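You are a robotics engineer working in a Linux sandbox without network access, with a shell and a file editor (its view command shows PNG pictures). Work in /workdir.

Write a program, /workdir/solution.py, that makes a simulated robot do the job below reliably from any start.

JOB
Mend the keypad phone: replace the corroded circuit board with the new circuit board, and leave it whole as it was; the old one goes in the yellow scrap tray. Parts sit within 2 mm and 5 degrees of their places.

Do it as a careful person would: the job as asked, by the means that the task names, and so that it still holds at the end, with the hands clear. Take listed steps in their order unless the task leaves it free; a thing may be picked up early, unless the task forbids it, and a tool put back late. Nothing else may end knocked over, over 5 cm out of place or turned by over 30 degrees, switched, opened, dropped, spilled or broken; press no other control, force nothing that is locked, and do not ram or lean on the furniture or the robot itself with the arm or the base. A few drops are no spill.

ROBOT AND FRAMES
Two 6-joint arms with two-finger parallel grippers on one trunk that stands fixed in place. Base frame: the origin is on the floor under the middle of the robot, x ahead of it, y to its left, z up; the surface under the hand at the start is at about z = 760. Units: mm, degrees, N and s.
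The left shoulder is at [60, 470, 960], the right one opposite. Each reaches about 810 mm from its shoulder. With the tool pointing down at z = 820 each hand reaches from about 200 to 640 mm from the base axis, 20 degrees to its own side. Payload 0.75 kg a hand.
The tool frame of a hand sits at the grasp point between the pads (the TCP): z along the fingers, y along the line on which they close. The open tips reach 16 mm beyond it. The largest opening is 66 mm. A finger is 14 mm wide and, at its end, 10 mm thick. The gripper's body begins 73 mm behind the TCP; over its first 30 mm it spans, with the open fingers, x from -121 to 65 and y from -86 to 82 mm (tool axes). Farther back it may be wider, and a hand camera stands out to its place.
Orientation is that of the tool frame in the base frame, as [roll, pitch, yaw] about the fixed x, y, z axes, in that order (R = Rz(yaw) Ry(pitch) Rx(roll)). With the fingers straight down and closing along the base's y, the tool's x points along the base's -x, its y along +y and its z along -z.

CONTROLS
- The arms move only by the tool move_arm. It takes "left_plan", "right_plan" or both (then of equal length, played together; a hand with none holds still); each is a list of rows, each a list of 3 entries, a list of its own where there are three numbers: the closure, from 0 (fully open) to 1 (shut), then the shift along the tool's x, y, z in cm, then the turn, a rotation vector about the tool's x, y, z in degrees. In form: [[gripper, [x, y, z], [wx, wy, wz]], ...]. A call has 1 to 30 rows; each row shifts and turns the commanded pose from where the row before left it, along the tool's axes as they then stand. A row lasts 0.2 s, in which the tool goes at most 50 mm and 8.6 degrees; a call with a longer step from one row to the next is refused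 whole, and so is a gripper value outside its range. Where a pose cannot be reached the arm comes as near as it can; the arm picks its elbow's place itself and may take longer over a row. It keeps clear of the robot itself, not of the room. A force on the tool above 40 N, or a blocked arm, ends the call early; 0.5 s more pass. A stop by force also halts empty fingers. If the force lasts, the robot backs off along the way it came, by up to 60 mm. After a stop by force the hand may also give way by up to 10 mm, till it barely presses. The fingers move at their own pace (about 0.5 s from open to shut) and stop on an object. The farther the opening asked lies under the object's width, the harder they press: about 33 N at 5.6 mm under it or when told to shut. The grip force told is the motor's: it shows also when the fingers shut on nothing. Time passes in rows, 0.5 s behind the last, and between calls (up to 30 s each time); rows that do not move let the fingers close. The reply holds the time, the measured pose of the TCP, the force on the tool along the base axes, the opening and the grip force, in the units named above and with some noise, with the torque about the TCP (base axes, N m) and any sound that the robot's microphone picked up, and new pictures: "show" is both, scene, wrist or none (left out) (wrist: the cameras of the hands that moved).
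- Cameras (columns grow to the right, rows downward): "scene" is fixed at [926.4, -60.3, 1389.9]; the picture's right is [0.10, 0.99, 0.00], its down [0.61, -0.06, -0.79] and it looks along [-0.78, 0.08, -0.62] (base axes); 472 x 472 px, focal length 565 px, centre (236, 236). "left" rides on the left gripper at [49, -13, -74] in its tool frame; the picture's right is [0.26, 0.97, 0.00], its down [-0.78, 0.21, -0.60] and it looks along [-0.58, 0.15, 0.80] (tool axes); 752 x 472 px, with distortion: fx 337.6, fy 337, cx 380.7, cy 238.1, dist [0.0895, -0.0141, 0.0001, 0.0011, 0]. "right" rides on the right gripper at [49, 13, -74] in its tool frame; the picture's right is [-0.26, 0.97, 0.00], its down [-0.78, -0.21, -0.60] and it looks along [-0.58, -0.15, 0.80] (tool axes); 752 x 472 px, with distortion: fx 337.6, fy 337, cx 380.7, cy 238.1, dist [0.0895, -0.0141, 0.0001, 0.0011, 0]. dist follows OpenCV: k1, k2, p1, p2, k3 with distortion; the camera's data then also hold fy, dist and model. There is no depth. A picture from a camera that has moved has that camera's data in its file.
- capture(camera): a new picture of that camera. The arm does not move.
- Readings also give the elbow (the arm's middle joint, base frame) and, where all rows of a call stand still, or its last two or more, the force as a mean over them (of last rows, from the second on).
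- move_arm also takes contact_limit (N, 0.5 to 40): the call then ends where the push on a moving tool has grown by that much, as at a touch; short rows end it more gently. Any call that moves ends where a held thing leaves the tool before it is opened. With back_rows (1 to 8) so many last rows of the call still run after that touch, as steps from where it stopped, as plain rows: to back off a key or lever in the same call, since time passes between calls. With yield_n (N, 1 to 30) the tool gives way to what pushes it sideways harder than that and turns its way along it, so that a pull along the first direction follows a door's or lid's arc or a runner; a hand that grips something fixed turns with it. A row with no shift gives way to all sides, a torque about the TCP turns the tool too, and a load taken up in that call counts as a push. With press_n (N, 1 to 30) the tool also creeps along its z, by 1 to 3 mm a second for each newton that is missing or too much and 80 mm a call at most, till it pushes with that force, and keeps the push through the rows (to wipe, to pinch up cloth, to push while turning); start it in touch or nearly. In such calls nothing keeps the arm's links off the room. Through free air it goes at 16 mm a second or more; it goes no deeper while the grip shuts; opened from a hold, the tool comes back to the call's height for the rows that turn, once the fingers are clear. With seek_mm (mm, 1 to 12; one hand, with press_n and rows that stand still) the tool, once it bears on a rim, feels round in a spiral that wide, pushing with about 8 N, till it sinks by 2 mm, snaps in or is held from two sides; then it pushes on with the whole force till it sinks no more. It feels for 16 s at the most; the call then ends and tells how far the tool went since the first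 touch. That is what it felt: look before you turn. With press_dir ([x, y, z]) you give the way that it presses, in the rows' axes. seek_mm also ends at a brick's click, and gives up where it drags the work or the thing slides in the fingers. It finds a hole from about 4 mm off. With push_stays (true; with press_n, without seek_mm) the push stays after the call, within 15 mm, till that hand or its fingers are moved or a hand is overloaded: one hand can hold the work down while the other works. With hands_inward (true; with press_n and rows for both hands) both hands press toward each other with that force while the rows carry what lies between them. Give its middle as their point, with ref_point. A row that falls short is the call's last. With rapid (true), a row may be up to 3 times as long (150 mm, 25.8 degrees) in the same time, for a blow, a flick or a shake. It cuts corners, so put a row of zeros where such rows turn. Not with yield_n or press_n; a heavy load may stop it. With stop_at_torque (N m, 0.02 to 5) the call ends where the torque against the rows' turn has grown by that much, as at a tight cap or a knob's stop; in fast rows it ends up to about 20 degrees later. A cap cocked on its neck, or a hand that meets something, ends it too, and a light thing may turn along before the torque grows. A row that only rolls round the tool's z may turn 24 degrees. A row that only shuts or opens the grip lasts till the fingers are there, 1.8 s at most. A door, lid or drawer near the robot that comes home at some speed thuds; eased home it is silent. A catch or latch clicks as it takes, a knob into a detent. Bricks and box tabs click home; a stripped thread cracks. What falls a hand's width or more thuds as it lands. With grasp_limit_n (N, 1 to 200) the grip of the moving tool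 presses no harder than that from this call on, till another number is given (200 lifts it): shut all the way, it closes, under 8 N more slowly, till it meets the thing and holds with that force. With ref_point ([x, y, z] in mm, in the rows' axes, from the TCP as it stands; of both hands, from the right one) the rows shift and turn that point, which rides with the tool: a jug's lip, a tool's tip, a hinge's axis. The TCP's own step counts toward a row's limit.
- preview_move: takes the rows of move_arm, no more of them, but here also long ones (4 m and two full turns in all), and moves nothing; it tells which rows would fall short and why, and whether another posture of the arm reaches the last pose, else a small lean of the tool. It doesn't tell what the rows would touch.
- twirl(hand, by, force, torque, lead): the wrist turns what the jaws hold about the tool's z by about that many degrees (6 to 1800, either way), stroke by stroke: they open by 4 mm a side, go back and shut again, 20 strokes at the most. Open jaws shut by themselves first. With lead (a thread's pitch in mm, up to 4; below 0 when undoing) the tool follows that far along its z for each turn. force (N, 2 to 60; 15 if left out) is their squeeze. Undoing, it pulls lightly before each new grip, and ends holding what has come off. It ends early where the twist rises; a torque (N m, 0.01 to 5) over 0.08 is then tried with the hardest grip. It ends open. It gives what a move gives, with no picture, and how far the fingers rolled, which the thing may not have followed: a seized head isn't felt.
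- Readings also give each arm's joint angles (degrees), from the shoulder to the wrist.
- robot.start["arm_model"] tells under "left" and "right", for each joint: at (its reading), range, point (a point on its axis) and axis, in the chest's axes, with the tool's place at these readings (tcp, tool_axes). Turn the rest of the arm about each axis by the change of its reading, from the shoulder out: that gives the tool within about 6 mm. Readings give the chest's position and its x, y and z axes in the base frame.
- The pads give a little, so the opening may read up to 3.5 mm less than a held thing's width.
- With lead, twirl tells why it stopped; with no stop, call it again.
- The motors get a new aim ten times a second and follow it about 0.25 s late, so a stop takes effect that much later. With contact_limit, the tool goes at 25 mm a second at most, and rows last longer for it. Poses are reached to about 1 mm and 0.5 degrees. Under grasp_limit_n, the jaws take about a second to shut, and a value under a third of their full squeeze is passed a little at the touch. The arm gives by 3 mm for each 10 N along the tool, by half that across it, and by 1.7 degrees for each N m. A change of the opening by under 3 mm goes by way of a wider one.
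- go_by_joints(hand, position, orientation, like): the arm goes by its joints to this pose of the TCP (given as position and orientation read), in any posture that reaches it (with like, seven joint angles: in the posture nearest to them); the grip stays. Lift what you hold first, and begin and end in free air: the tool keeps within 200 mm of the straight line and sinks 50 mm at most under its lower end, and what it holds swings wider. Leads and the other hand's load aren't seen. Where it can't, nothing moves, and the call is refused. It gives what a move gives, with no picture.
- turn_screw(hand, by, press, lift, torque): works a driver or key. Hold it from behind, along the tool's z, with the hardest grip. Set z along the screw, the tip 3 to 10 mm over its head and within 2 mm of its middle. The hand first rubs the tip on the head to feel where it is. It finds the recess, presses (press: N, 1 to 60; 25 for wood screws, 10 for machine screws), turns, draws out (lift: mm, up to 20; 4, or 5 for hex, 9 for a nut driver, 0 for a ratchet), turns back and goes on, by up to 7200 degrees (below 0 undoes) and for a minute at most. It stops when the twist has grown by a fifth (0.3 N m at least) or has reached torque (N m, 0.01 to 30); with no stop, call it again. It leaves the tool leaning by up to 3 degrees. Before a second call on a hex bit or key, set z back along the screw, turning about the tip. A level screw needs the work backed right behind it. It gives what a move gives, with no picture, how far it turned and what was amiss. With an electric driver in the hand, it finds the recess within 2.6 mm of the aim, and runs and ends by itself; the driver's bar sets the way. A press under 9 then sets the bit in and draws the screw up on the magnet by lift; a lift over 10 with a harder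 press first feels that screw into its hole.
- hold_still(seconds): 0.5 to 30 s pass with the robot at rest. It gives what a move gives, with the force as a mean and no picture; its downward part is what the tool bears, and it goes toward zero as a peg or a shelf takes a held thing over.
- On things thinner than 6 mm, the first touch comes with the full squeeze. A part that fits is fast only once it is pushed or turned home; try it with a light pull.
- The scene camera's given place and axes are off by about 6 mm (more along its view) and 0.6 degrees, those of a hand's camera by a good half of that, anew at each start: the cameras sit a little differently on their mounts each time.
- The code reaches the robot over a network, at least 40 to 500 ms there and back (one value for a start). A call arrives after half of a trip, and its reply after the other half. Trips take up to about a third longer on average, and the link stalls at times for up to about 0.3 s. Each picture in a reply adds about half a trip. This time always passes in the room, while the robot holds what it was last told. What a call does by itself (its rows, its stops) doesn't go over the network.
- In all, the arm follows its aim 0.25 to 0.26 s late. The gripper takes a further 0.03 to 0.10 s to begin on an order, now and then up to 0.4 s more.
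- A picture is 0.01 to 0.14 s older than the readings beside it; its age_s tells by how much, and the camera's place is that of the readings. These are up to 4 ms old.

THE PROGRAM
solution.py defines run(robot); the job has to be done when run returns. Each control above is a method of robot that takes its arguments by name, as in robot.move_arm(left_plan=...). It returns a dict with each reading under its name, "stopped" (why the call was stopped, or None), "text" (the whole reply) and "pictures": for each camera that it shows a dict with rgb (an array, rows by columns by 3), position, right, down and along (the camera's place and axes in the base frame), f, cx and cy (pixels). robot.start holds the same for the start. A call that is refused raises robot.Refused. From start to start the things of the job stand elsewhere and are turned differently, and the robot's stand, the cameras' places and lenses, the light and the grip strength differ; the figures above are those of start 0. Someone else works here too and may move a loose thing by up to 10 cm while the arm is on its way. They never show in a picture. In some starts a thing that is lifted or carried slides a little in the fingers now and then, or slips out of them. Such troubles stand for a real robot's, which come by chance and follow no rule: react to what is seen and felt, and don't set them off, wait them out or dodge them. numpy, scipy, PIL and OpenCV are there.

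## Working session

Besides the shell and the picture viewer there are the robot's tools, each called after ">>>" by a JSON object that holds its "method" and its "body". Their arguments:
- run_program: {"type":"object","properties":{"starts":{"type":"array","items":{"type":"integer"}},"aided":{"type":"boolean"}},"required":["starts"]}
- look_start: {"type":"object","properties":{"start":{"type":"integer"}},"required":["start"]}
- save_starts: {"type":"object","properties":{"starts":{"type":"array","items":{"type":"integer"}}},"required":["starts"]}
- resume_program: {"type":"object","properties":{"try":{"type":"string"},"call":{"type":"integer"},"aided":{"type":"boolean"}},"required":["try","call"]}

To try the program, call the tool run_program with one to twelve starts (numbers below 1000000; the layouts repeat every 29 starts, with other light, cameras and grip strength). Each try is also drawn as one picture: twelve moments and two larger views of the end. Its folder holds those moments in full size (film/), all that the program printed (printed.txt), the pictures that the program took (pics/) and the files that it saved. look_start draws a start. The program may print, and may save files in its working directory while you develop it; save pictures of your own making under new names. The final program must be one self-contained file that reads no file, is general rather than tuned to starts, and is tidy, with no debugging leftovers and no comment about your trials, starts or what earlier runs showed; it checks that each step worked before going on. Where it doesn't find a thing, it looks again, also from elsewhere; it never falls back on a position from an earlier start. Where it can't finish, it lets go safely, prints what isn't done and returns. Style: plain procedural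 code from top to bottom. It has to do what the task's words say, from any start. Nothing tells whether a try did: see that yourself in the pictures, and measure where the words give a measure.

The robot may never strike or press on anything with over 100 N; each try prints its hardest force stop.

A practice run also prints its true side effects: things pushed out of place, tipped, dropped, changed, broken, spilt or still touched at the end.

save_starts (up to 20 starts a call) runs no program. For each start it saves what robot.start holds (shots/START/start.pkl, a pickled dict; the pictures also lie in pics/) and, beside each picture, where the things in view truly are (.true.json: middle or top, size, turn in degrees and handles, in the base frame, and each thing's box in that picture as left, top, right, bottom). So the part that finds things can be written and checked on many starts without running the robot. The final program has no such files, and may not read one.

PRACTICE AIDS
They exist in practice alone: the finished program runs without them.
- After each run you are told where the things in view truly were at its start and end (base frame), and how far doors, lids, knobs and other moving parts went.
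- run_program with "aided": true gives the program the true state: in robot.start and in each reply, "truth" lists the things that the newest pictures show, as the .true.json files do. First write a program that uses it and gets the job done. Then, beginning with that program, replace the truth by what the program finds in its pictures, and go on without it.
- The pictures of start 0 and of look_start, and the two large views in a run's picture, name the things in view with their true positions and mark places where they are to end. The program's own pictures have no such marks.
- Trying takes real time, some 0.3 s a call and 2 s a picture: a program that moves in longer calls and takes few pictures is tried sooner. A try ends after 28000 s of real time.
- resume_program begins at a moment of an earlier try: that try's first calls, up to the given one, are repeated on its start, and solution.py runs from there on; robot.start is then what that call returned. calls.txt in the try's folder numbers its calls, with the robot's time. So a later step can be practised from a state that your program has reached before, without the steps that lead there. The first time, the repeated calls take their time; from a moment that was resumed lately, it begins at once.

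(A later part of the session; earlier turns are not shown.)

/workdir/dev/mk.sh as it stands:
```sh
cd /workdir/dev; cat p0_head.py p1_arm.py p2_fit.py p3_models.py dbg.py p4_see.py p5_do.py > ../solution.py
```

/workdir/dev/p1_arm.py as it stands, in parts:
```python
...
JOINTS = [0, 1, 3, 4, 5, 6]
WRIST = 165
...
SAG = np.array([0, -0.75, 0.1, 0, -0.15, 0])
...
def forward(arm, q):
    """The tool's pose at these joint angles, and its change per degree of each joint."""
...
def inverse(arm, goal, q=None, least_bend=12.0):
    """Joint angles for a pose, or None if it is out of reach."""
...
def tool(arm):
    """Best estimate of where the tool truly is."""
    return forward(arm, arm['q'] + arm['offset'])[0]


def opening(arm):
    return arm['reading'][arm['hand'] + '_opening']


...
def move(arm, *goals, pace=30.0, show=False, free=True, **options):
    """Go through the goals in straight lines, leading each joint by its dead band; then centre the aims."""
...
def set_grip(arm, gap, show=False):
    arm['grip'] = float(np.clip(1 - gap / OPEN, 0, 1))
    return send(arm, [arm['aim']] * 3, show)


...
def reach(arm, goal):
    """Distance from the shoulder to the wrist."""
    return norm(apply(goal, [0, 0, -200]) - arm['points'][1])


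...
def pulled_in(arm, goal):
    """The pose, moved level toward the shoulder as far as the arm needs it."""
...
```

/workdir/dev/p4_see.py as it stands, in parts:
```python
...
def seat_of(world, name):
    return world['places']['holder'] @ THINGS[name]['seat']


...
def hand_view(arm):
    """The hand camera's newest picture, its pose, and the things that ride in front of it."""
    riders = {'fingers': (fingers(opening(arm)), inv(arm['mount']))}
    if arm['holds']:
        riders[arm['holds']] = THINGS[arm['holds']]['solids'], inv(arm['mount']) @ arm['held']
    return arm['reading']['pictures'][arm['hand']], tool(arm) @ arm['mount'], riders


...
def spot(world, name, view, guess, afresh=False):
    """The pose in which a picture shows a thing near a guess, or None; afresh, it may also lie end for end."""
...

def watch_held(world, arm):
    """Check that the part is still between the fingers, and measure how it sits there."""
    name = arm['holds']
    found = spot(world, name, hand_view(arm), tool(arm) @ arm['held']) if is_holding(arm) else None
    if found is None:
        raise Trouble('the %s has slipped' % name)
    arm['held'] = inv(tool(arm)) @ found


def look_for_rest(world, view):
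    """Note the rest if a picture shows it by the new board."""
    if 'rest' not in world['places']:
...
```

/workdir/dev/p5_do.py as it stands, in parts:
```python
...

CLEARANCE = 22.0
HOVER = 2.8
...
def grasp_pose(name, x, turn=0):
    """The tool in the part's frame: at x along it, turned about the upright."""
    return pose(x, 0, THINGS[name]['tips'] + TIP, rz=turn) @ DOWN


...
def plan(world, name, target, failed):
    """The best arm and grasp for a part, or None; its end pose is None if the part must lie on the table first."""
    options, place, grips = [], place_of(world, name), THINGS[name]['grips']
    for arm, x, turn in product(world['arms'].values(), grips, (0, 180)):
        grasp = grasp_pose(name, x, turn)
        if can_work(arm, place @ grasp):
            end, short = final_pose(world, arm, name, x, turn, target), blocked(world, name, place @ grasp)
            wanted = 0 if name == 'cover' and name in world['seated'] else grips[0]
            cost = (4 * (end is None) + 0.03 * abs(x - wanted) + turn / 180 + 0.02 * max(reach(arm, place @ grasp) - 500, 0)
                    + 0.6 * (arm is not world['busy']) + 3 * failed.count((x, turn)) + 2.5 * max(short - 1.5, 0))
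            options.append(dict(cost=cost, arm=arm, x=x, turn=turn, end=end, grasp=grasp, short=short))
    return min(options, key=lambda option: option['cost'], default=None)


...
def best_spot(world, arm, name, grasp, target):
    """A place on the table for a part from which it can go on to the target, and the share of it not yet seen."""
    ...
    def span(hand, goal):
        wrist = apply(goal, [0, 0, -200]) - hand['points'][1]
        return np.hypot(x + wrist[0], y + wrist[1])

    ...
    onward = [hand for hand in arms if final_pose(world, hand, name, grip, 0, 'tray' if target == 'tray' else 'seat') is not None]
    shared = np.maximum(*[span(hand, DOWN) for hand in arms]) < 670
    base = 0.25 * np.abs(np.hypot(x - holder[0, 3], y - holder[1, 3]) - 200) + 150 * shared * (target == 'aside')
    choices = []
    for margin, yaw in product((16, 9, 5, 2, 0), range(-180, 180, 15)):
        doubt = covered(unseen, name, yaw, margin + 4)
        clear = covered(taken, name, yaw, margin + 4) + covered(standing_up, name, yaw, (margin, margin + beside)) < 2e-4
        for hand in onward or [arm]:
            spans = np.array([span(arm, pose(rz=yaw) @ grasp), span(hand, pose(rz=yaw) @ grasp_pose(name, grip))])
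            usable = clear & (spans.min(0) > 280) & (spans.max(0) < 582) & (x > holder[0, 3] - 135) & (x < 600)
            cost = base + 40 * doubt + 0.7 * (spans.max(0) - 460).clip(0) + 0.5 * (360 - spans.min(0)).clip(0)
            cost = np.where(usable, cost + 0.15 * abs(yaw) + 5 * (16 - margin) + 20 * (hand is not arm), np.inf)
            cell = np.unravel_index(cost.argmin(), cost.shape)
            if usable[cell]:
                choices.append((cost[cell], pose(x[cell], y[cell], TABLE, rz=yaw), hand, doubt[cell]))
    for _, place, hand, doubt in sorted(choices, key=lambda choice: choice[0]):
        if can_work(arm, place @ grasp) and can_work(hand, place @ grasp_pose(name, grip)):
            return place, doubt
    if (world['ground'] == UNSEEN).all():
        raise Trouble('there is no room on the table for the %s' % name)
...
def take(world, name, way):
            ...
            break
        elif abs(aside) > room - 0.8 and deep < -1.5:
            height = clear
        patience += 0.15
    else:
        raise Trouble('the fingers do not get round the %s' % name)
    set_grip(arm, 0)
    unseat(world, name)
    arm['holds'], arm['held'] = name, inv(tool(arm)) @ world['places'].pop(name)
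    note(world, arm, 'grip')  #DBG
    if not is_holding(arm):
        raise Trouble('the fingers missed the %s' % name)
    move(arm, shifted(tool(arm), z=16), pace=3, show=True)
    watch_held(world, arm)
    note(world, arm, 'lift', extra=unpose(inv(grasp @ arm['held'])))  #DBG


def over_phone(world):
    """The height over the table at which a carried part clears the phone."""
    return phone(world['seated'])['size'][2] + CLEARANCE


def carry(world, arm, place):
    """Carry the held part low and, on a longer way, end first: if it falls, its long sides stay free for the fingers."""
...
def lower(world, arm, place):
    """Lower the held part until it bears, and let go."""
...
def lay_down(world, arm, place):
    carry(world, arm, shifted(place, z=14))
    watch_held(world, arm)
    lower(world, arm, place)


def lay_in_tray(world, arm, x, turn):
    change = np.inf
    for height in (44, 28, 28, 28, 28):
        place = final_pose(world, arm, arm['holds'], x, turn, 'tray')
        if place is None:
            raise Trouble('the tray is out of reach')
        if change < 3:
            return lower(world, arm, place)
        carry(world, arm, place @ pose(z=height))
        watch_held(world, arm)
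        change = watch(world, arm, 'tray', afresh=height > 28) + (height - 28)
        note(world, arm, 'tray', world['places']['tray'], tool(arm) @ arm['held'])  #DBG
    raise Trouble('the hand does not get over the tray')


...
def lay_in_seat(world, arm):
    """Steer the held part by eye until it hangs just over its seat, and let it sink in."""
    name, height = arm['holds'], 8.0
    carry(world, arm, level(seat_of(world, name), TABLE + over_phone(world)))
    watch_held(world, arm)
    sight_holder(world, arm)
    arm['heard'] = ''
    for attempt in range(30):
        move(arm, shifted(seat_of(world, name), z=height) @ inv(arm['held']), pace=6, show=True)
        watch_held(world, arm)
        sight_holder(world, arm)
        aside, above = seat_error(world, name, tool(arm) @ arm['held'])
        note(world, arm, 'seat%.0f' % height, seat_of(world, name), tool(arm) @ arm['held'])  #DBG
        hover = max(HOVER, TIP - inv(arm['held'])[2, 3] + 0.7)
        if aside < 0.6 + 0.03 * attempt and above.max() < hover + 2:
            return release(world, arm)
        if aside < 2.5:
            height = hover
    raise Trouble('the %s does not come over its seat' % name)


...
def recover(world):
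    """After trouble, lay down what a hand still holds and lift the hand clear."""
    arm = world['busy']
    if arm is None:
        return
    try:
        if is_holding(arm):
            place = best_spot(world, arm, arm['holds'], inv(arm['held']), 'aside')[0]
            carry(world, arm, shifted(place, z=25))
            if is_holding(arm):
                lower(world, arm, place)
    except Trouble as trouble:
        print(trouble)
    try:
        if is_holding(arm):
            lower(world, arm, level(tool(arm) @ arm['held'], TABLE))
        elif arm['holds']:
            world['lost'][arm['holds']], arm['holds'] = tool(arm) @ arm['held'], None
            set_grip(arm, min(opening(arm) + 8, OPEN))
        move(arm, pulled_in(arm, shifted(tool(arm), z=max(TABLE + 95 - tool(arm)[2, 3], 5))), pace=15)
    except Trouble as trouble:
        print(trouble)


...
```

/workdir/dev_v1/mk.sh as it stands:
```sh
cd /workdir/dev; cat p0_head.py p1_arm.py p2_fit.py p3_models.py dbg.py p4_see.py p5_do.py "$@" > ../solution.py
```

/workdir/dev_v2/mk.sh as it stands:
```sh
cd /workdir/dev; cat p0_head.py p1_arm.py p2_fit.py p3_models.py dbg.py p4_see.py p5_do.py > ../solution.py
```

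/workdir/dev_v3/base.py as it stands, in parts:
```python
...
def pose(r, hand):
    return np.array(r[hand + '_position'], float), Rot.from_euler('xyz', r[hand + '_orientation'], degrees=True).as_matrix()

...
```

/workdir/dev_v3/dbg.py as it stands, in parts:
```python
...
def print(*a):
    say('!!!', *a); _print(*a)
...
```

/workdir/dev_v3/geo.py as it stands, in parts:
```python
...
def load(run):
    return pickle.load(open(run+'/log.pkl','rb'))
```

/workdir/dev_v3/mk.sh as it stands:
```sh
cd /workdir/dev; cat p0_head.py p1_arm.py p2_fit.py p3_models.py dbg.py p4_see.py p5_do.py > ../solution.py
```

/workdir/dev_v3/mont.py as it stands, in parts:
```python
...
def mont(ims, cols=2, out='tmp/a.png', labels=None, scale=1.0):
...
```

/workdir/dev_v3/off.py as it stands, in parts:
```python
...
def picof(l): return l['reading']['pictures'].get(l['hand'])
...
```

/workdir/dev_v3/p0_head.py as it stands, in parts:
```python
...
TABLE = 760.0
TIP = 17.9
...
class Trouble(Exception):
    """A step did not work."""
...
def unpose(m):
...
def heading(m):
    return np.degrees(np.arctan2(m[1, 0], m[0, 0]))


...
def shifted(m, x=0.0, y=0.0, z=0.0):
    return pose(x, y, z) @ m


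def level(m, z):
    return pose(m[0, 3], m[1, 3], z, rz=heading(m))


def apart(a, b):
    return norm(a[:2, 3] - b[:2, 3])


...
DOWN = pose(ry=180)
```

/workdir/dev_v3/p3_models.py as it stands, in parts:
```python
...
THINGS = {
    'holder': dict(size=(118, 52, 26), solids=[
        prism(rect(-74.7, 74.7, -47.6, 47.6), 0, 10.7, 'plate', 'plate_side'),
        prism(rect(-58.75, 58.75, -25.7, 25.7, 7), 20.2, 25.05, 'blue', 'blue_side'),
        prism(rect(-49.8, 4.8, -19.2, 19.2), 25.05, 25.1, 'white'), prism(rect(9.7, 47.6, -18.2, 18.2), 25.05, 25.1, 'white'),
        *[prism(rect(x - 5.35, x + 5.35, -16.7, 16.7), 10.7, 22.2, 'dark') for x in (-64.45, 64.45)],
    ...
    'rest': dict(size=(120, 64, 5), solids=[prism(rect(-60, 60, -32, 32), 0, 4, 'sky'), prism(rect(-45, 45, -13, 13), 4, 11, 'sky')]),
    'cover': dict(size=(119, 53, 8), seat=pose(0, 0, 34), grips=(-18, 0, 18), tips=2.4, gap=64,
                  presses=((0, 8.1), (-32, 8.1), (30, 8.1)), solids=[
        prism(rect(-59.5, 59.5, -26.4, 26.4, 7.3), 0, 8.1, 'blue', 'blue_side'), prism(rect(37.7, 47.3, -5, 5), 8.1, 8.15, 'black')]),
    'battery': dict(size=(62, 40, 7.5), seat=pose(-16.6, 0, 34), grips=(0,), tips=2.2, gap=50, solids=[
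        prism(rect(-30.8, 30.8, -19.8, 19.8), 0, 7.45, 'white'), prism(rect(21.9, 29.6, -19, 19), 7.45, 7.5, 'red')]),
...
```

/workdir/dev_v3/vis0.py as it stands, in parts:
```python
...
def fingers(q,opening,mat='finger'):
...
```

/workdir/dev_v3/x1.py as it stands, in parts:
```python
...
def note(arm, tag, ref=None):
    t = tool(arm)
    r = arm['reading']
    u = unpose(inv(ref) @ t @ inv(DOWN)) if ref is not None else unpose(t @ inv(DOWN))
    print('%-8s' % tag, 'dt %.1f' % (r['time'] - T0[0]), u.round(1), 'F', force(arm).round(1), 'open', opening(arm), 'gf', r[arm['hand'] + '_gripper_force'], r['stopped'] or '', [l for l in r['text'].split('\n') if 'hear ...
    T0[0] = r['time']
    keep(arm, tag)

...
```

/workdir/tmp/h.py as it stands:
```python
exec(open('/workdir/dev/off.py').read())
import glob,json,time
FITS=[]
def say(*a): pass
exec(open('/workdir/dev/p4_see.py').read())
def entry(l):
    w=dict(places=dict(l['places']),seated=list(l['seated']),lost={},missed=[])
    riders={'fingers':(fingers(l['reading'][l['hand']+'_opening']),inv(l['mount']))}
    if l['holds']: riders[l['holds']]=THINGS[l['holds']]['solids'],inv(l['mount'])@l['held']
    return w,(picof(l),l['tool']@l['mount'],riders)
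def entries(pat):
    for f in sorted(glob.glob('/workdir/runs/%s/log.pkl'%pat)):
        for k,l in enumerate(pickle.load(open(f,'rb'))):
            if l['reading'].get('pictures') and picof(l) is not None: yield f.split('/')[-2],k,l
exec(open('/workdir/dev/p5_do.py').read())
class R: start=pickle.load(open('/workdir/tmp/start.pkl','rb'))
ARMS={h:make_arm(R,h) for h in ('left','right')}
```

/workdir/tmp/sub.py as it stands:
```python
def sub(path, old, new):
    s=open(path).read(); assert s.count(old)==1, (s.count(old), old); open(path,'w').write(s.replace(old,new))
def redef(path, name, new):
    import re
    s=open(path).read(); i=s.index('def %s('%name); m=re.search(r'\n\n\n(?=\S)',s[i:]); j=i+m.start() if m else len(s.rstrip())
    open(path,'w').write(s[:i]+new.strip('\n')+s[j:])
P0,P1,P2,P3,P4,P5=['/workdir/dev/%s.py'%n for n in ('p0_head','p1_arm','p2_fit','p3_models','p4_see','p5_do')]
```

View /workdir/runs/035_start45/film.png

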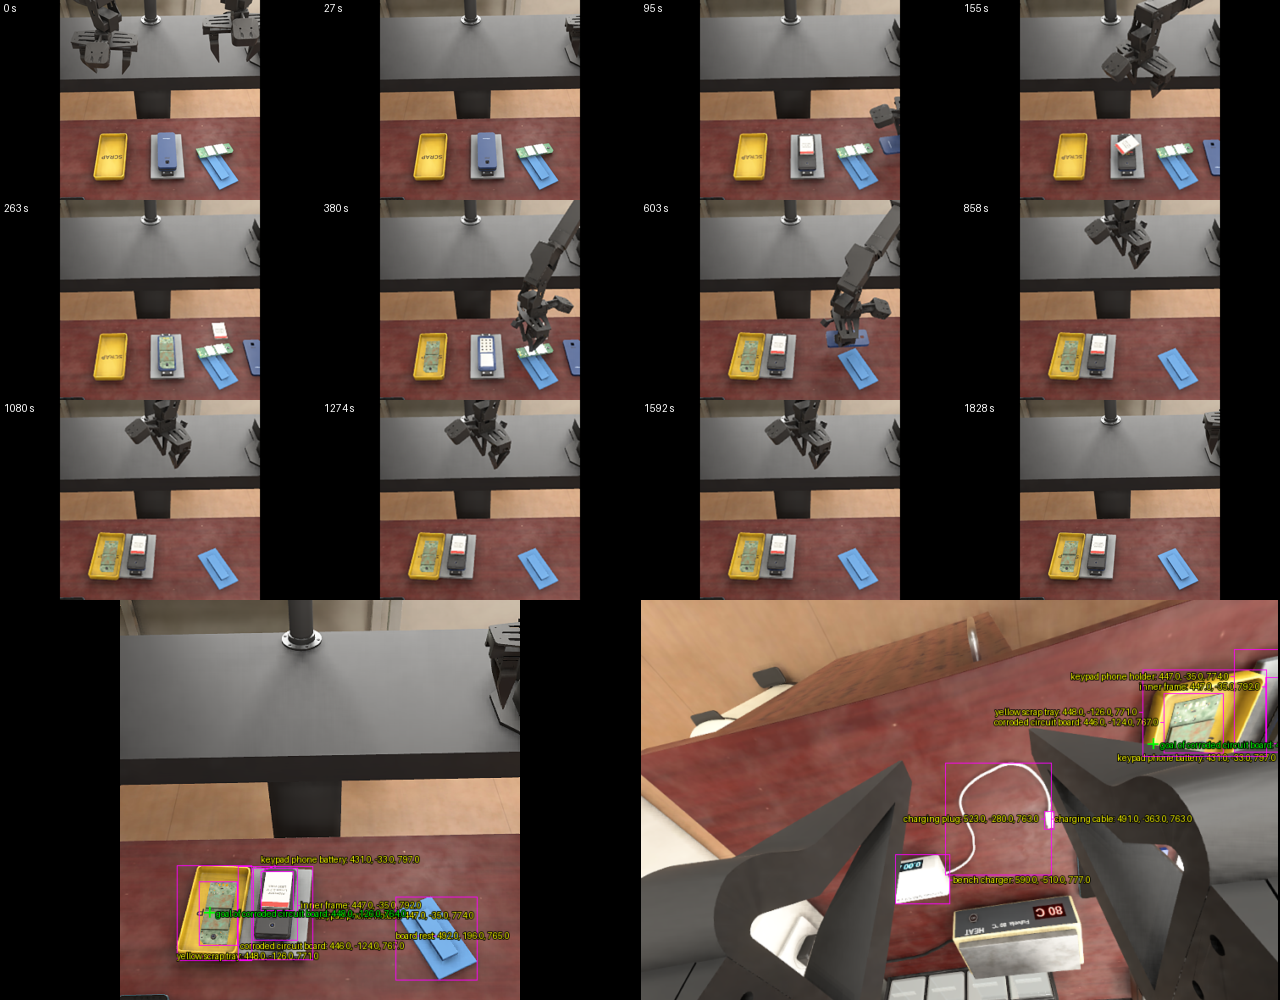

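```bash
cd /workdir; cat dev/e14.py | head -30; cat > tmp/t4.py <<'EOF'
exec(open('/workdir/tmp/h.py').read())
L=pickle.load(open('/workdir/runs/035_start45/log.pkl','rb'))
l=L[110]; w,v=entry(l); w['arms']=ARMS; arm=ARMS[l['hand']]
arm.update(offset=l['offset'],aim=l['aim'].copy(),held=l['held'],holds=l['holds'],q=np.array(l['reading'][l['hand']+'_joint angles'])[JOINTS])
print(w['seated'],arm['offset'])
def send(arm,aims,*a,**k):
    for q in aims:
        t=forward(arm,q+arm['offset']-SAG)[0]
        print(q.round(1),unpose(t@arm['held']).round(1), round(reach(arm,t)))
    raise SystemExit
carry(w,arm,level(seat_of(w,'cover'),TABLE+over_phone(w)))
EOF
python tmp/t4.py; grep -n " 54[0-9]\.\| 5[56][0-9]\." runs/035_start45/calls.txt
```

```text
def run(robot):
    arms = {hand: make_arm(robot, hand) for hand in ('left', 'right')}
    world = dict(robot=robot, arms=arms, busy=None, places={}, lost={}, missed=[], seated=['old board', 'frame', 'battery', 'cover'],
                 ground=np.full((len(GRID_X), len(GRID_Y)), UNSEEN))
    global slide_way
    real = slide_way
    def trial(name, shift=None):
        global slide_way
        slide_way = real if shift is None else (lambda *a: np.array(shift, float))
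        try:
            slide(world, name)
            p = world['places'][name].copy()
            inspect(world, name)
            say('RESULT', name, unpose(world['places'][name]), 'err', (world['places'][name] - p)[:3, 3], wrap(heading(world['places'][name]) - heading(p)))
        except Trouble as t:
            print(t); recover(world)
            if name not in world['places']: find(world, name)
    try:
        for arm in arms.values():
            rest_arm(arm)
            calibrate(arm)
        for name in ('holder', 'tray', 'new board'):
            find(world, name)
        look_for_rest(world, scene_view(world))
        global touch_pose
        keep = touch_pose
        touch_pose = lambda *a: keep(*a) @ pose(-8, 0, -TIP) @ inv(pose(-8, 0, -TIP)) @ pose(8, 0, TIP) @ pose(ry=-24) @ pose(-8, 0, -TIP)
        trial('new board', (85, -35, 0))
['new board', 'frame', 'battery'] [ 1.43 -1.27  3.05 -5.8  -2.01 -3.45]
[  17.8   28.    96.3    6.3   53.8 -157.1] [ 454.6  325.2  801.6    1.5   -0.9 -179.3] 436
[  17.8   26.3   95.7    6.2   56.1 -157.1] [ 454.3  325.6  817.2    1.6   -0.8 -179.3] 438
[  17.8   24.6   95.     6.2   58.5 -157.1] [ 454.   325.7  832.8    1.6   -0.8 -179.3] 441
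[  17.9   24.6   95.7    6.1   57.9 -150.7] [ 451.7  323.8  829.9    1.4   -0.8 -173.2] 438
[  18.    24.6   95.7    6.1   57.8 -144.4] [ 452.   322.   829.9    1.3   -0.8 -166.9] 438
[  18.    24.6   95.7    6.    57.8 -138. ] [ 452.6  320.2  829.9    1.3   -0.8 -160.6] 438
[  18.    24.6   95.8    5.9   57.8 -131.7] [ 453.3  318.5  829.9    1.2   -0.9 -154.3] 438
[  18.    24.6   95.8    5.9   57.7 -125.3] [ 454.2  316.9  830.     1.2   -0.9 -148. ] 438
[  18.1   24.6   95.8    5.8   57.7 -118.9] [ 455.2  315.4  830.     1.1   -0.9 -141.7] 438
[  18.1   24.6   95.8    5.7   57.7 -112.6] [ 456.4  314.   830.     1.    -0.9 -135.4] 438
[  18.1   24.6   95.7    5.7   58.3 -106.2] [ 455.8  313.5  830.1    0.5   -0.4 -129.1] 438
[ 18.1  24.6  95.1   5.6  58.3 -99.9] [ 461.4  310.9  833.     1.    -1.  -122.8] 440
[ 18.1  24.6  95.    5.6  58.4 -93.5] [ 463.   310.   833.     0.9   -1.1 -116.5] 440
[ 18.2  24.6  95.    5.5  58.4 -87.2] [ 464.7  309.3  833.1    0.8   -1.1 -110.2] 440
[ 18.2  26.8  95.    5.5  58.5 -80.8] [ 461.7  310.4  816.8   -0.6    1.  -103.9] 441
[ 18.2  26.8  94.9   5.4  58.5 -74.5] [463.5 310.1 816.8  -0.5   1.  -97.6] 441
[ 20.7  27.5  93.8   5.4  59.  -72. ] [460.9 291.1 816.6  -0.5   1.1 -97.6] 445
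[ 23.1  28.3  92.3   5.4  59.7 -69.6] [458.4 272.1 816.5  -0.4   1.1 -97.6] 450
[ 25.4  29.3  90.7   5.4  60.4 -67.3] [455.8 253.1 816.3  -0.4   1.1 -97.6] 456
[ 27.7  30.4  88.8   5.4  61.2 -65. ] [453.2 234.1 816.1  -0.3   1.2 -97.6] 462
[ 30.   31.6  86.6   5.4  62.1 -62.8] [450.6 215.1 815.8  -0.3   1.2 -97.6] 470
[ 32.1  33.   84.2   5.4  63.2 -60.6] [448.1 196.1 815.6  -0.2   1.2 -97.6] 478
[ 34.2  34.5  81.5   5.4  64.4 -58.5] [445.5 177.1 815.3  -0.2   1.2 -97.6] 486
[ 36.2  36.1  78.6   5.4  65.7 -56.5] [442.9 158.1 815.   -0.2   1.3 -97.6] 495
[ 38.1  37.9  75.3   5.4  67.2 -54.6] [440.3 139.2 814.6  -0.1   1.3 -97.6] 505
[ 39.9  39.9  71.7   5.4  68.9 -52.8] [437.7 120.2 814.3  -0.1   1.3 -97.6] 515
[ 41.7  42.1  67.8   5.4  70.7 -51. ] [435.1 101.2 813.9  -0.    1.3 -97.6] 526
[ 43.4  44.5  63.3   5.4  72.7 -49.4] [432.5  82.3 813.5  -0.    1.3 -97.6] 537
[ 45.   47.1  58.4   5.4  75.1 -47.7] [429.9  63.3 813.1   0.    1.4 -97.6] 549
[ 46.6  50.1  52.7   5.4  77.8 -46.2] [427.3  44.4 812.6   0.1   1.4 -97.5] 561
[ 46.6  50.2  52.6   5.4  77.8 -39.7] [429.2  44.2 812.6   0.2   1.4 -91. ] 561
[ 46.6  50.2  52.6   5.4  77.9 -33.2] [431.1  44.3 812.6   0.2   1.3 -84.5] 561
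[ 46.6  50.2  52.5   5.4  78.  -26.7] [433.   44.6 812.5   0.3   1.3 -78.1] 561
[ 46.6  50.3  52.5   5.4  78.  -20.2] [434.9  45.1 812.5   0.4   1.3 -71.6] 561
[ 46.6  50.3  52.4   5.4  78.1 -13.7] [436.6  45.8 812.5   0.4   1.2 -65.1] 561
[46.6 50.3 52.3  5.4 78.1 -7.2] [438.3  46.7 812.5   0.5   1.2 -58.6] 562
[46.6 50.3 52.3  5.6 78.2 -0.7] [439.4  47.3 812.5   0.4   1.2 -52. ] 562
[46.6 50.4 52.2  5.6 78.2  5.7] [440.9  48.6 812.5   0.5   1.2 -45.5] 562
[46.6 50.4 52.2  5.7 78.3 12.2] [442.2  50.  812.5   0.5   1.1 -39. ] 562
[46.5 50.4 52.2  5.7 78.3 18.7] [443.3  51.5 812.5   0.6   1.1 -32.5] 562
[46.5 50.4 52.1  5.7 78.4 25.2] [444.2  53.2 812.5   0.6   1.1 -26. ] 562
[46.5 50.4 52.1  5.7 78.4 31.7] [445.   55.  812.5   0.7   1.  -19.5] 562
[46.5 50.4 52.1  5.8 78.4 38.2] [445.5  56.8 812.6   0.8   1.  -13. ] 562
[46.5 50.5 52.1  5.8 78.4 44.6] [445.8  58.7 812.6   0.8   0.9  -6.5] 562
[46.5 50.5 52.1  5.8 78.5 51.1] [446.   60.6 812.6   0.9   0.9  -0. ] 562
[46.5 50.5 52.1  5.8 78.5 51.1] [446.   60.6 812.6   0.9   0.9  -0. ] 562
[46.5 50.5 52.1  5.8 78.5 51.1] [446.   60.6 812.6   0.9   0.9  -0. ] 562
[46.4 49.2 52.4  5.8 78.2 51. ] [448.7  59.7 823.5  -0.   -0.   -0.1] 562
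159:159 541.2 s move_arm
160:160 543.8 s move_arm
161:161 550.9 s move_arm
162:162 555.2 s move_arm
163:163 567.7 s move_arm
```

```bash
cd /workdir; ls runs/035_start45/pics | sed -n '1,400p' | grep png | tr '\n' ' ' | cut -c1-2600; tail -5 runs/035_start45/calls.txt; head -3 runs/035_start45/calls.txt
```

```text
000_left.png 000_right.png 000_scene.png 002_left.png 003_left.png 005_left.png 008_right.png 009_right.png 010_right.png 012_scene.png 013_scene.png 014_scene.png 015_scene.png 016_left.png 018_left.png 020_left.png 022_left.png 024_left.png 026_left.png 027_left.png 030_left.png 033_left.png 038_left.png 039_left.png 041_left.png 043_left.png 045_left.png 046_left.png 048_left.png 053_left.png 055_scene.png 056_left.png 057_left.png 059_left.png 060_left.png 062_left.png 064_left.png 065_left.png 070_left.png 071_left.png 073_left.png 074_left.png 076_left.png 078_left.png 081_left.png 085_left.png 087_left.png 088_left.png 090_left.png 091_left.png 092_left.png 094_left.png 097_left.png 103_left.png 106_right.png 107_right.png 108_right.png 109_right.png 111_right.png 112_right.png 114_right.png 115_right.png 116_right.png 121_right.png 123_left.png 124_left.png 126_left.png 127_left.png 128_left.png 130_left.png 131_left.png 132_left.png 133_left.png 135_left.png 136_left.png 137_left.png 138_left.png 139_left.png 140_left.png 141_left.png 142_left.png 143_left.png 144_left.png 148_left.png 149_left.png 150_left.png 151_left.png 152_left.png 154_left.png 157_left.png 158_left.png 159_left.png 160_left.png 163_left.png 175_left.png 176_left.png 177_left.png 178_left.png 181_left.png 183_left.png 184_left.png 185_left.png 188_left.png 191_left.png 192_left.png 193_left.png 195_left.png 197_left.png 200_left.png 207_left.png 208_left.png 209_left.png 211_left.png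 214_left.png 216_left.png 222_left.png 223_left.png 225_left.png 227_left.png 228_left.png 229_left.png 230_left.png 232_left.png 233_left.png 234_left.png 235_left.png 237_left.png 239_left.png 240_left.png 241_left.png 243_left.png 244_left.png 245_left.png 246_left.png 248_left.png 250_left.png 251_left.png 252_left.png 254_left.png 255_left.png 256_left.png 257_left.png 259_left.png 261_left.png 262_left.png 263_left.png 265_left.png 266_left.png 267_left.png 268_left.png 269_left.png 272_left.png 273_left.png 274_left.png 275_left.png 277_left.png 278_left.png 279_left.png 280_left.png 282_left.png 284_left.png 285_left.png 286_left.png 287_left.png 288_left.png 290_left.png 291_left.png 293_left.png 294_left.png 295_left.png 297_left.png 298_left.png 299_left.png 300_left.png 301_left.png 303_left.png 305_left.png 306_left.png 307_left.png 308_left.png 309_left.png 310_left.png 311_left.png 314_left.png 315_left.png 316_left.png 317_left.png 318_left.png 319_left.png 321_left.png 322_left.png 324_left.png 325_left.png 326_left.png 327_left.png 328_left.png 330_left.png 331_left.png 332_le
286 1818.3 s move_arm
287 1820.0 s move_arm
288 1821.5 s move_arm
289 1825.4 s move_arm
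290 1827.7 s move_arm
1 2.3 s move_arm
2 4.8 s move_arm
3 6.7 s move_arm
```

```bash
cd /workdir; python - <<'EOF'
import cv2,numpy as np
ims=[cv2.imread('runs/035_start45/pics/%s_left.png'%n) for n in ('158','159','160','163')]
cv2.imwrite('tmp/a.png',np.vstack([np.hstack(ims[:2]),np.hstack(ims[2:])]))
EOF
cat runs/035_start45/pics/163_left.json; cat runs/035_start45/pics/160_left.json
```

```text
{"position": [373.8, 37.1, 924.3], "right": [-0.3624, 0.9314, -0.0357], "down": [0.788, 0.3266, 0.5219], "along": [0.4977, 0.161, -0.8523], "f": 337.6, "cx": 380.7, "cy": 238.1, "fy": 337.0, "dist": [0.0895, -0.0141, 0.0001, 0.0011, 0], "model": "radial", "age_s": 0.023}{"position": [387.6, 38.9, 885.6], "right": [-0.3644, 0.9301, -0.0464], "down": [0.7673, 0.3281, 0.551], "along": [0.5278, 0.1652, -0.8332], "f": 337.6, "cx": 380.7, "cy": 238.1, "fy": 337.0, "dist": [0.0895, -0.0141, 0.0001, 0.0011, 0], "model": "radial", "age_s": 0.037}
```

View /workdir/tmp/a.png

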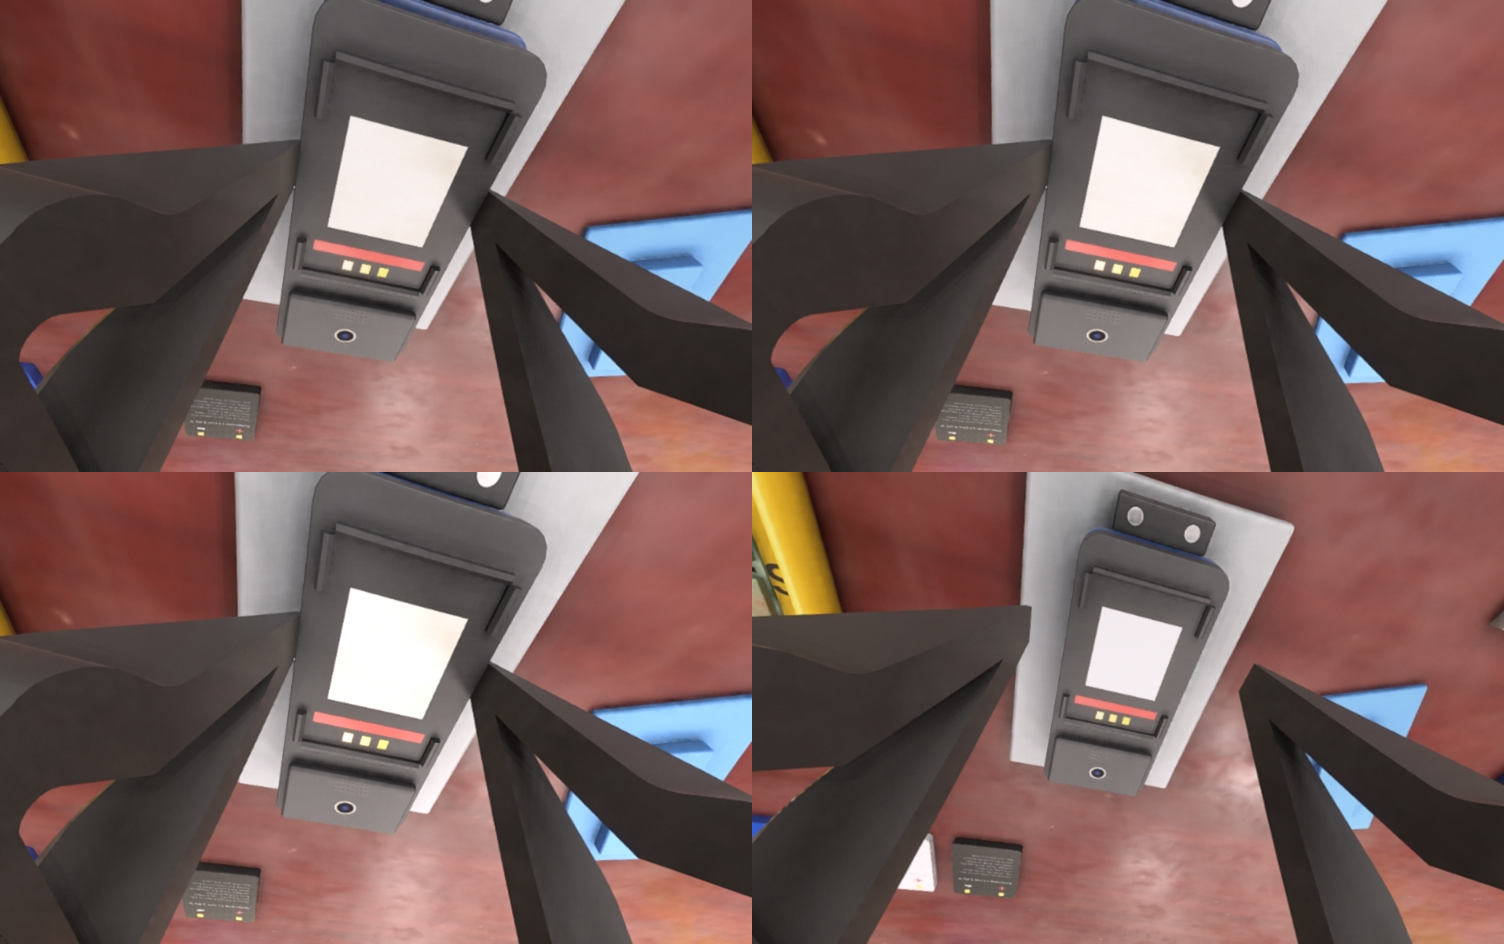

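```bash
cd /workdir; python - <<'EOF'
import cv2,numpy as np
ims=[cv2.resize(cv2.imread('runs/035_start45/pics/%s_left.png'%n),None,fx=.7,fy=.7) for n in ('195','197','200','207')]
cv2.imwrite('tmp/a.png',np.vstack([np.hstack(ims[:2]),np.hstack(ims[2:])]))
EOF
for n in 197 200; do cut -c1-170 runs/035_start45/pics/${n}_left.json; echo; done
```

```text
{"position": [391.1, 38.3, 917.1], "right": [-0.3528, 0.9355, -0.0175], "down": [0.7962, 0.3099, 0.5197], "along": [0.4917, 0.1694, -0.8542], "f": 337.6, "cx": 380.7, "cy

{"position": [396.8, 392.9, 883.0], "right": [-0.4012, 0.9129, -0.0742], "down": [0.7368, 0.3698, 0.566], "along": [0.5442, 0.1725, -0.8211], "f": 337.6, "cx": 380.7, "cy
```

View /workdir/tmp/a.png

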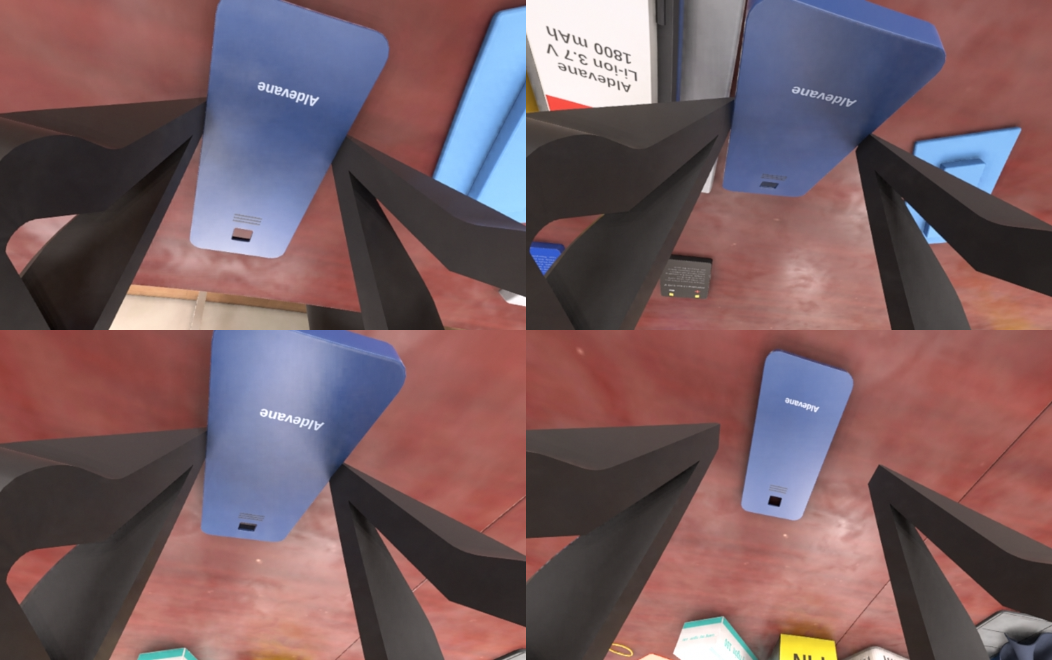

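```bash
cd /workdir; cat > tmp/t5.py <<'EOF'
exec(open('/workdir/tmp/h.py').read())
for f in sorted(glob.glob('/workdir/runs/0[23]*/log.pkl')):
    try: L=pickle.load(open(f,'rb'))
    except Exception: continue
    if not isinstance(L,list): continue
    for k in range(1,len(L)):
        a,b=L[k-1],L[k]
        if a.get('holds') and a.get('holds')==b.get('holds') and a['tag']!='grip':
            d=unpose(inv(a['held'])@b['held'])
            if norm(d[:3])>2.5 or norm(d[3:])>2.5: print(f.split('/')[-2],k,a['tag'],b['tag'],a['holds'],'x',inv(a['held'])[0,3].round(),d.round(1))
EOF
python tmp/t5.py
```

```text
033_start32 10 lift lower cover x 2.0 [ 0.1 -0.1 -2.7 -0.  -0.5  0.1]
033_start32 50 lift seat8 new board x -20.0 [-0.3  0.2 -1.  -0.1  3.  -0.1]
033_start33 8 lift lower cover x 3.0 [ 0.4  0.  -3.7  0.1 -1.3  0.5]
034_start33 81 lift seat8 frame x -17.0 [-0.6  0.  -1.4  0.1  4.4  0.2]
034_start33 122 lift seat8 cover x -18.0 [-1.4 -0.  -2.1 -0.3  4.3  0.1]
034_start38 115 lift lower cover x -17.0 [-2.6  0.6 -7.9  0.8 15.1  1.9]
034_start38 164 lift lower cover x -18.0 [-1.2 -0.1 -2.4  0.7  4.5  0.2]
034_start38 173 lift lower cover x -17.0 [-1.4 -0.1 -4.   0.1  7.9  0.1]
035_start38 66 lift lower new board x -20.0 [ 0.1  0.2 -1.4  0.2  2.9  0.5]
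035_start38 106 lift seat8 frame x -17.0 [-0.3  0.2 -1.5 -0.1  3.6  0.5]
035_start39 9 lift lower cover x -0.0 [-0.2  0.  -3.6 -0.  -0.3  0.5]
035_start39 25 lift lower frame x -16.0 [-0.1  0.  -1.7 -0.1  2.9 -0.1]
035_start39 36 lift tray old board x -20.0 [ 0.1 -0.  -3.  -0.2  3.6 -0.2]
035_start39 101 lift seat8 cover x -18.0 [-1.2 -0.  -4.6  0.2  7.5 -0. ]
035_start42 88 lift seat8 frame x -18.0 [-0.3 -0.1 -1.2  0.1  3.  -0.2]
035_start42 119 lift seat8 cover x -15.0 [-0.1 -0.2 -2.5 -0.5  3.9 -0.2]
035_start43 39 lift lower frame x -18.0 [-0.4 -0.1 -1.4 -0.3  3.6 -0.2]
035_start43 47 lift tray old board x -19.0 [-0.4 -0.1 -1.5  0.1  4.3 -0.2]
```

```bash
cd /workdir; grep -n "old board\|new board" runs/035_start41/trace.txt | cut -c1-60 | head -20; python - <<'EOF'
exec(open('/workdir/tmp/h.py').read())
L=pickle.load(open('/workdir/runs/035_start41/log.pkl','rb'))
ks=[k for k,l in enumerate(L) if l['tag'].startswith('take') and l['seated']==['old board']][:1]+[k for k,l in enumerate(L) if l['tag'].startswith('seat') and l['holds']=='new board'][:1]
ks+=[k for k,l in enumerate(L) if l['tag']=='look' and l['seated']==[] and l['places'].get('new board') is not None][1:2]+[k for k,l in enumerate(L) if l['tag']=='check'][:1]
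print(ks)
mont([picof(L[k])['rgb'][:,:,::-1].copy() for k in ks],2)
EOF
```

```text
5:find new board False  new m0.87 0.72/0.59 [402.2 180.  779
9:find new board [402.2 180. ]  new m0.91 0.74/0.66 [399.9 1
11:find new board [350.   0.]  new m1.10 0.90/0.85 [396.4 18
45:PLAN old board tray right -20 0 direct 2.3 short 0.0
48: 31  243 r look   [-34.8  -1.8  81.9  -0.3  -0.2   0.1] F
57: 40  278 r look   [-32.4  -1.3  55.3  -1.    0.3  -0.1] F
58:PLAN new board seat left -20 0 direct 0.6 short 0.0
59: 41  287 l look   [-48.2  -1.8  80.3   0.4  -9.4   0.4] F
70: 52  326 l look   [-33.7   0.5  59.1  -1.2  -0.2  -0.5] F
71: 53  326 l check  [ 0.4  0.5 -1.2  1.1  0.1  0.6] F [0. 0
151:125  599 r look   [-36.5  -0.3  54.4  -0.6   0.5  -0.1] 
152:!!! The phone is mended and the old board is in the tray
[32, 47, 41, 53]
```

View /workdir/tmp/a.png

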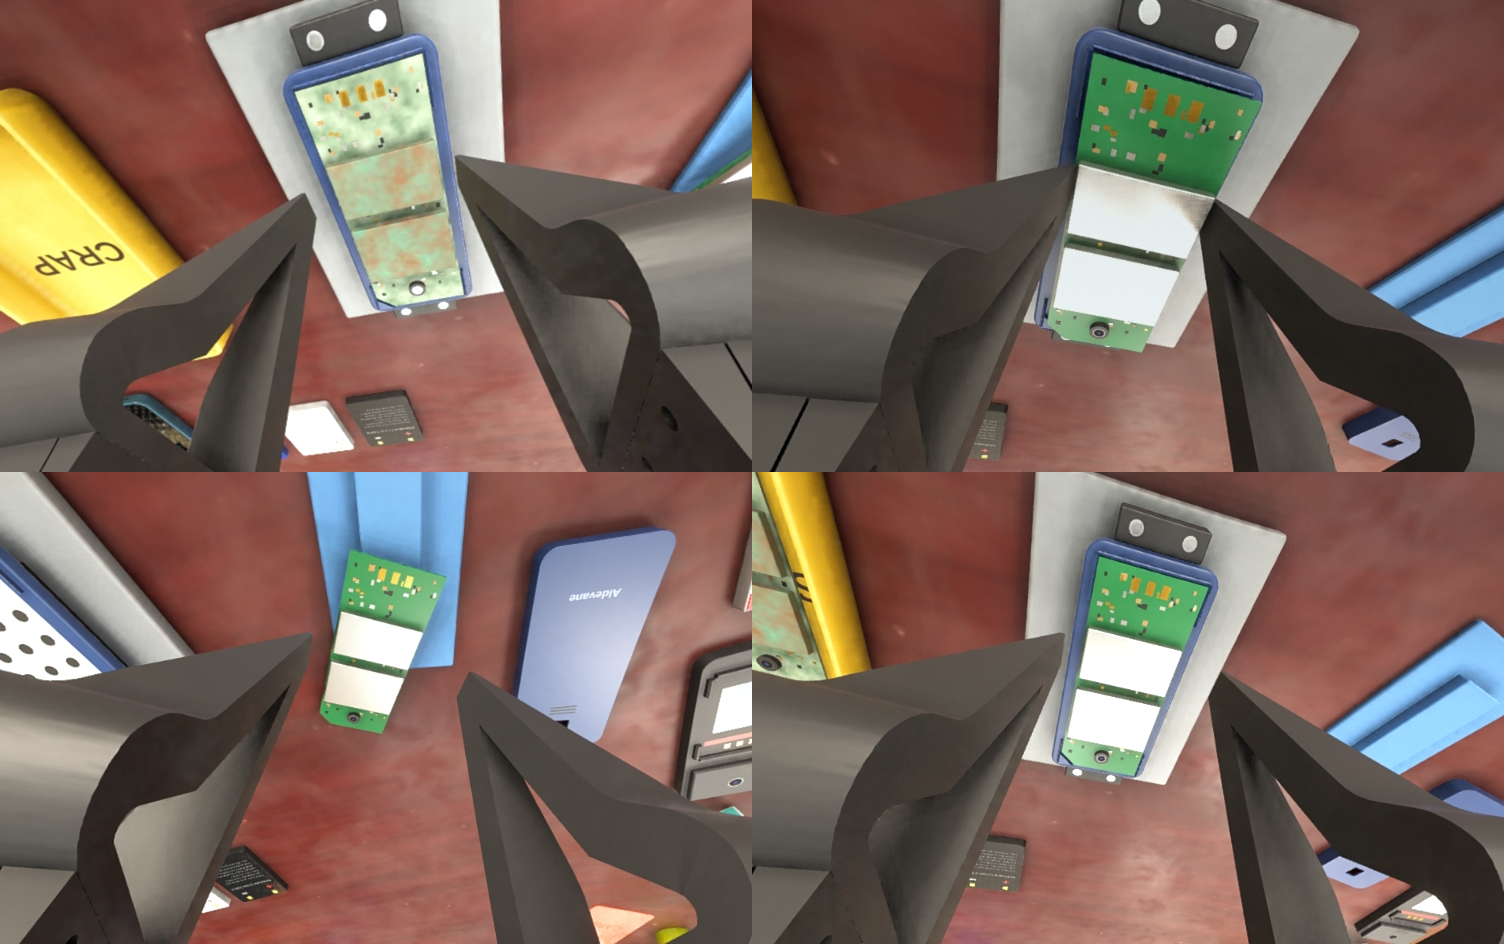

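```bash
cd /workdir; cat > tmp/ed.py <<'EOF'
exec(open('/workdir/tmp/sub.py').read())
redef(P5,'carry','''
def end_first(arm, start, end):
    """The heading in which to carry a part: end first if the wrist allows, so that its long sides stay free if it falls."""
    way = end[:2, 3] - start[:2, 3]
    along, options = np.degrees(np.arctan2(way[1], way[0])), []
    for yaw, extra in (along, 0), (along + 180, 0), (heading(start), 300 * (norm(way) > 80) - 20), (heading(end), 300):
        places = pose(*start[:3, 3], rz=yaw), pose(*end[:3, 3], rz=yaw), end
        joints = [inverse(arm, pulled_in(arm, place @ inv(arm['held']))) for place in places]
        if all(q is not None for q in joints) and max(abs(joints[0][5]), abs(joints[1][5])) < WRIST:
            options.append((extra + abs(joints[0][5] - arm['q'][5]) + abs(joints[2][5] - joints[1][5]), yaw))
    return min(options, default=(0, heading(end)))[1]


def carry(world, arm, place):
    """Carry the held part in short legs, and see after each how it hangs in the fingers."""
    here, z, legs = tool(arm) @ arm['held'], TABLE + over_phone(world), [[]]
    if apart(here, place) > 12:
        start, end = level(here, z), level(place, z)
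        yaw, count = end_first(arm, start, end), int(apart(start, end) / 110) + 2
        legs = [[pose(*point, rz=yaw)] for point in np.linspace(start[:3, 3], end[:3, 3], count)]
        legs[0].insert(0, shifted(here, z=z - here[2, 3]))
        legs[-1].append(end)
    legs[-1].append(place)
    for leg in legs:
        move(arm, *[pulled_in(arm, stop @ inv(arm['held'])) for stop in leg], pace=24, show=True)
        watch_held(world, arm)
        note(world, arm, 'carry', leg[-1], tool(arm) @ arm['held'], extra=unpose(inv(arm['held']) @ inv(DOWN)))  #DBG
''')
sub(P5,"CLEARANCE = 22.0","CLEARANCE = 25.0")
sub(P5,'''    carry(world, arm, shifted(place, z=14))
    watch_held(world, arm)
''','''    carry(world, arm, shifted(place, z=16))
''')
sub(P5,'''        carry(world, arm, place @ pose(z=height))
        watch_held(world, arm)
''','''        carry(world, arm, place @ pose(z=height))
''')
sub(P5,'''TABLE + over_phone(world)))
    watch_held(world, arm)
''','''TABLE + over_phone(world)))
''')
sub(P5,'''            place = best_spot(world, arm, arm['holds'], inv(arm['held']), 'aside')[0]
            carry(world, arm, shifted(place, z=25))
            if is_holding(arm):
                lower(world, arm, place)
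''','''            lay_down(world, arm, best_spot(world, arm, arm['holds'], inv(arm['held']), 'aside')[0])
''')
sub(P5,"wanted = 0 if name == 'cover' and name in world['seated'] else grips[0]","wanted = grips[0] if target == 'seat' and end is not None else 0")
sub(P5,'''    arm['holds'], arm['held'] = name, inv(tool(arm)) @ world['places'].pop(name)
    note(world, arm, 'grip')  #DBG
    if not is_holding(arm):
        raise Trouble('the fingers missed the %s' % name)
''','''    note(world, arm, 'grip')  #DBG
    if not spans(arm, name):
        set_grip(arm, thing['gap'])
        raise Trouble('the fingers missed the %s' % name)
    arm['holds'], arm['held'] = name, inv(tool(arm)) @ world['places'].pop(name)
''')
sub(P5,'''            spans = np.array([span(arm, pose(rz=yaw) @ grasp), span(hand, pose(rz=yaw) @ grasp_pose(name, grip))])
            usable = clear & (spans.min(0) > 280) & (spans.max(0) < 582) & (x > holder[0, 3] - 135) & (x < 600)
            cost = base + 40 * doubt + 0.7 * (spans.max(0) - 460).clip(0) + 0.5 * (360 - spans.min(0)).clip(0)
''','''            near, far = np.sort([span(arm, pose(rz=yaw) @ grasp), span(hand, pose(rz=yaw) @ grasp_pose(name, grip))], 0)
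            usable = clear & (near > 280) & (far < 582) & (x > holder[0, 3] - 135) & (x < 600)
            cost = base + 40 * doubt + 0.7 * (far - 460).clip(0) + 0.5 * (360 - near).clip(0)
''')
redef(P4,'is_holding','''
def spans(arm, name):
    """Whether the fingers stand as far apart as a part is wide."""
    return -9 < opening(arm) - THINGS[name]['size'][1] < 2


def is_holding(arm):
    return arm['holds'] is not None and spans(arm, arm['holds'])
''')
redef(P4,'watch_held','''
def watch_held(world, arm):
    """Check that the part is still between the fingers, and measure how it hangs there."""
    for droop in (0, 15, -15, 30, -30) if is_holding(arm) else ():
        guess = tool(arm) @ pose(z=TIP, ry=droop) @ pose(z=-TIP) @ arm['held']
        found = spot(world, arm['holds'], hand_view(arm), guess)
        if found is not None:
            arm['held'] = inv(tool(arm)) @ found
            return
    raise Trouble('the %s has slipped' % arm['holds'])
''')
redef(P1,'travel','''
def travel(arm, goal, height, show=False):
    """Go up to a height over the table, across, and down to the goal."""
    over = [pulled_in(arm, shifted(m, z=TABLE + height - m[2, 3])) for m in (tool(arm), goal) if m[2, 3] < TABLE + height - 3]
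    move(arm, *over, goal, show=show)
''')
sub(P3,"tips=2.4, gap=64","tips=1.7, gap=64")
sub(P3,"tips=2.2, gap=50","tips=1.6, gap=50")
EOF
python tmp/ed.py; sh dev/mk.sh; python -c "import solution"; cat > tmp/t6.py <<'EOF'
exec(open('/workdir/tmp/h.py').read())
L=pickle.load(open('/workdir/runs/035_start45/log.pkl','rb'))
l=L[110]; w,v=entry(l); w['arms']=ARMS; arm=ARMS[l['hand']]
arm.update(offset=l['offset'],held=l['held'],holds=l['holds'],mount=l['mount'],q=np.array(l['reading'][l['hand']+'_joint angles'])[JOINTS])
for n in (197,200):
    rd=dict(l['reading']); pic=dict(picof(l)); pic['rgb']=cv2.imread('/workdir/runs/035_start45/pics/%d_left.png'%n)[:,:,::-1].copy(); rd['pictures']={'left':pic}; arm['reading']=rd
    watch_held(w,arm); print(w.pop('last'),unpose(inv(l['held'])@arm['held']))
EOF
python tmp/t6.py
```

```text
 cov 0.19/0.31 cov 0.70/0.78 [-9.33 -1.48 -8.51 -7.61 26.15 -2.81]
 cov 0.91/0.88 [-7.07 -0.44 -8.21 -4.03 18.62  0.43]
```

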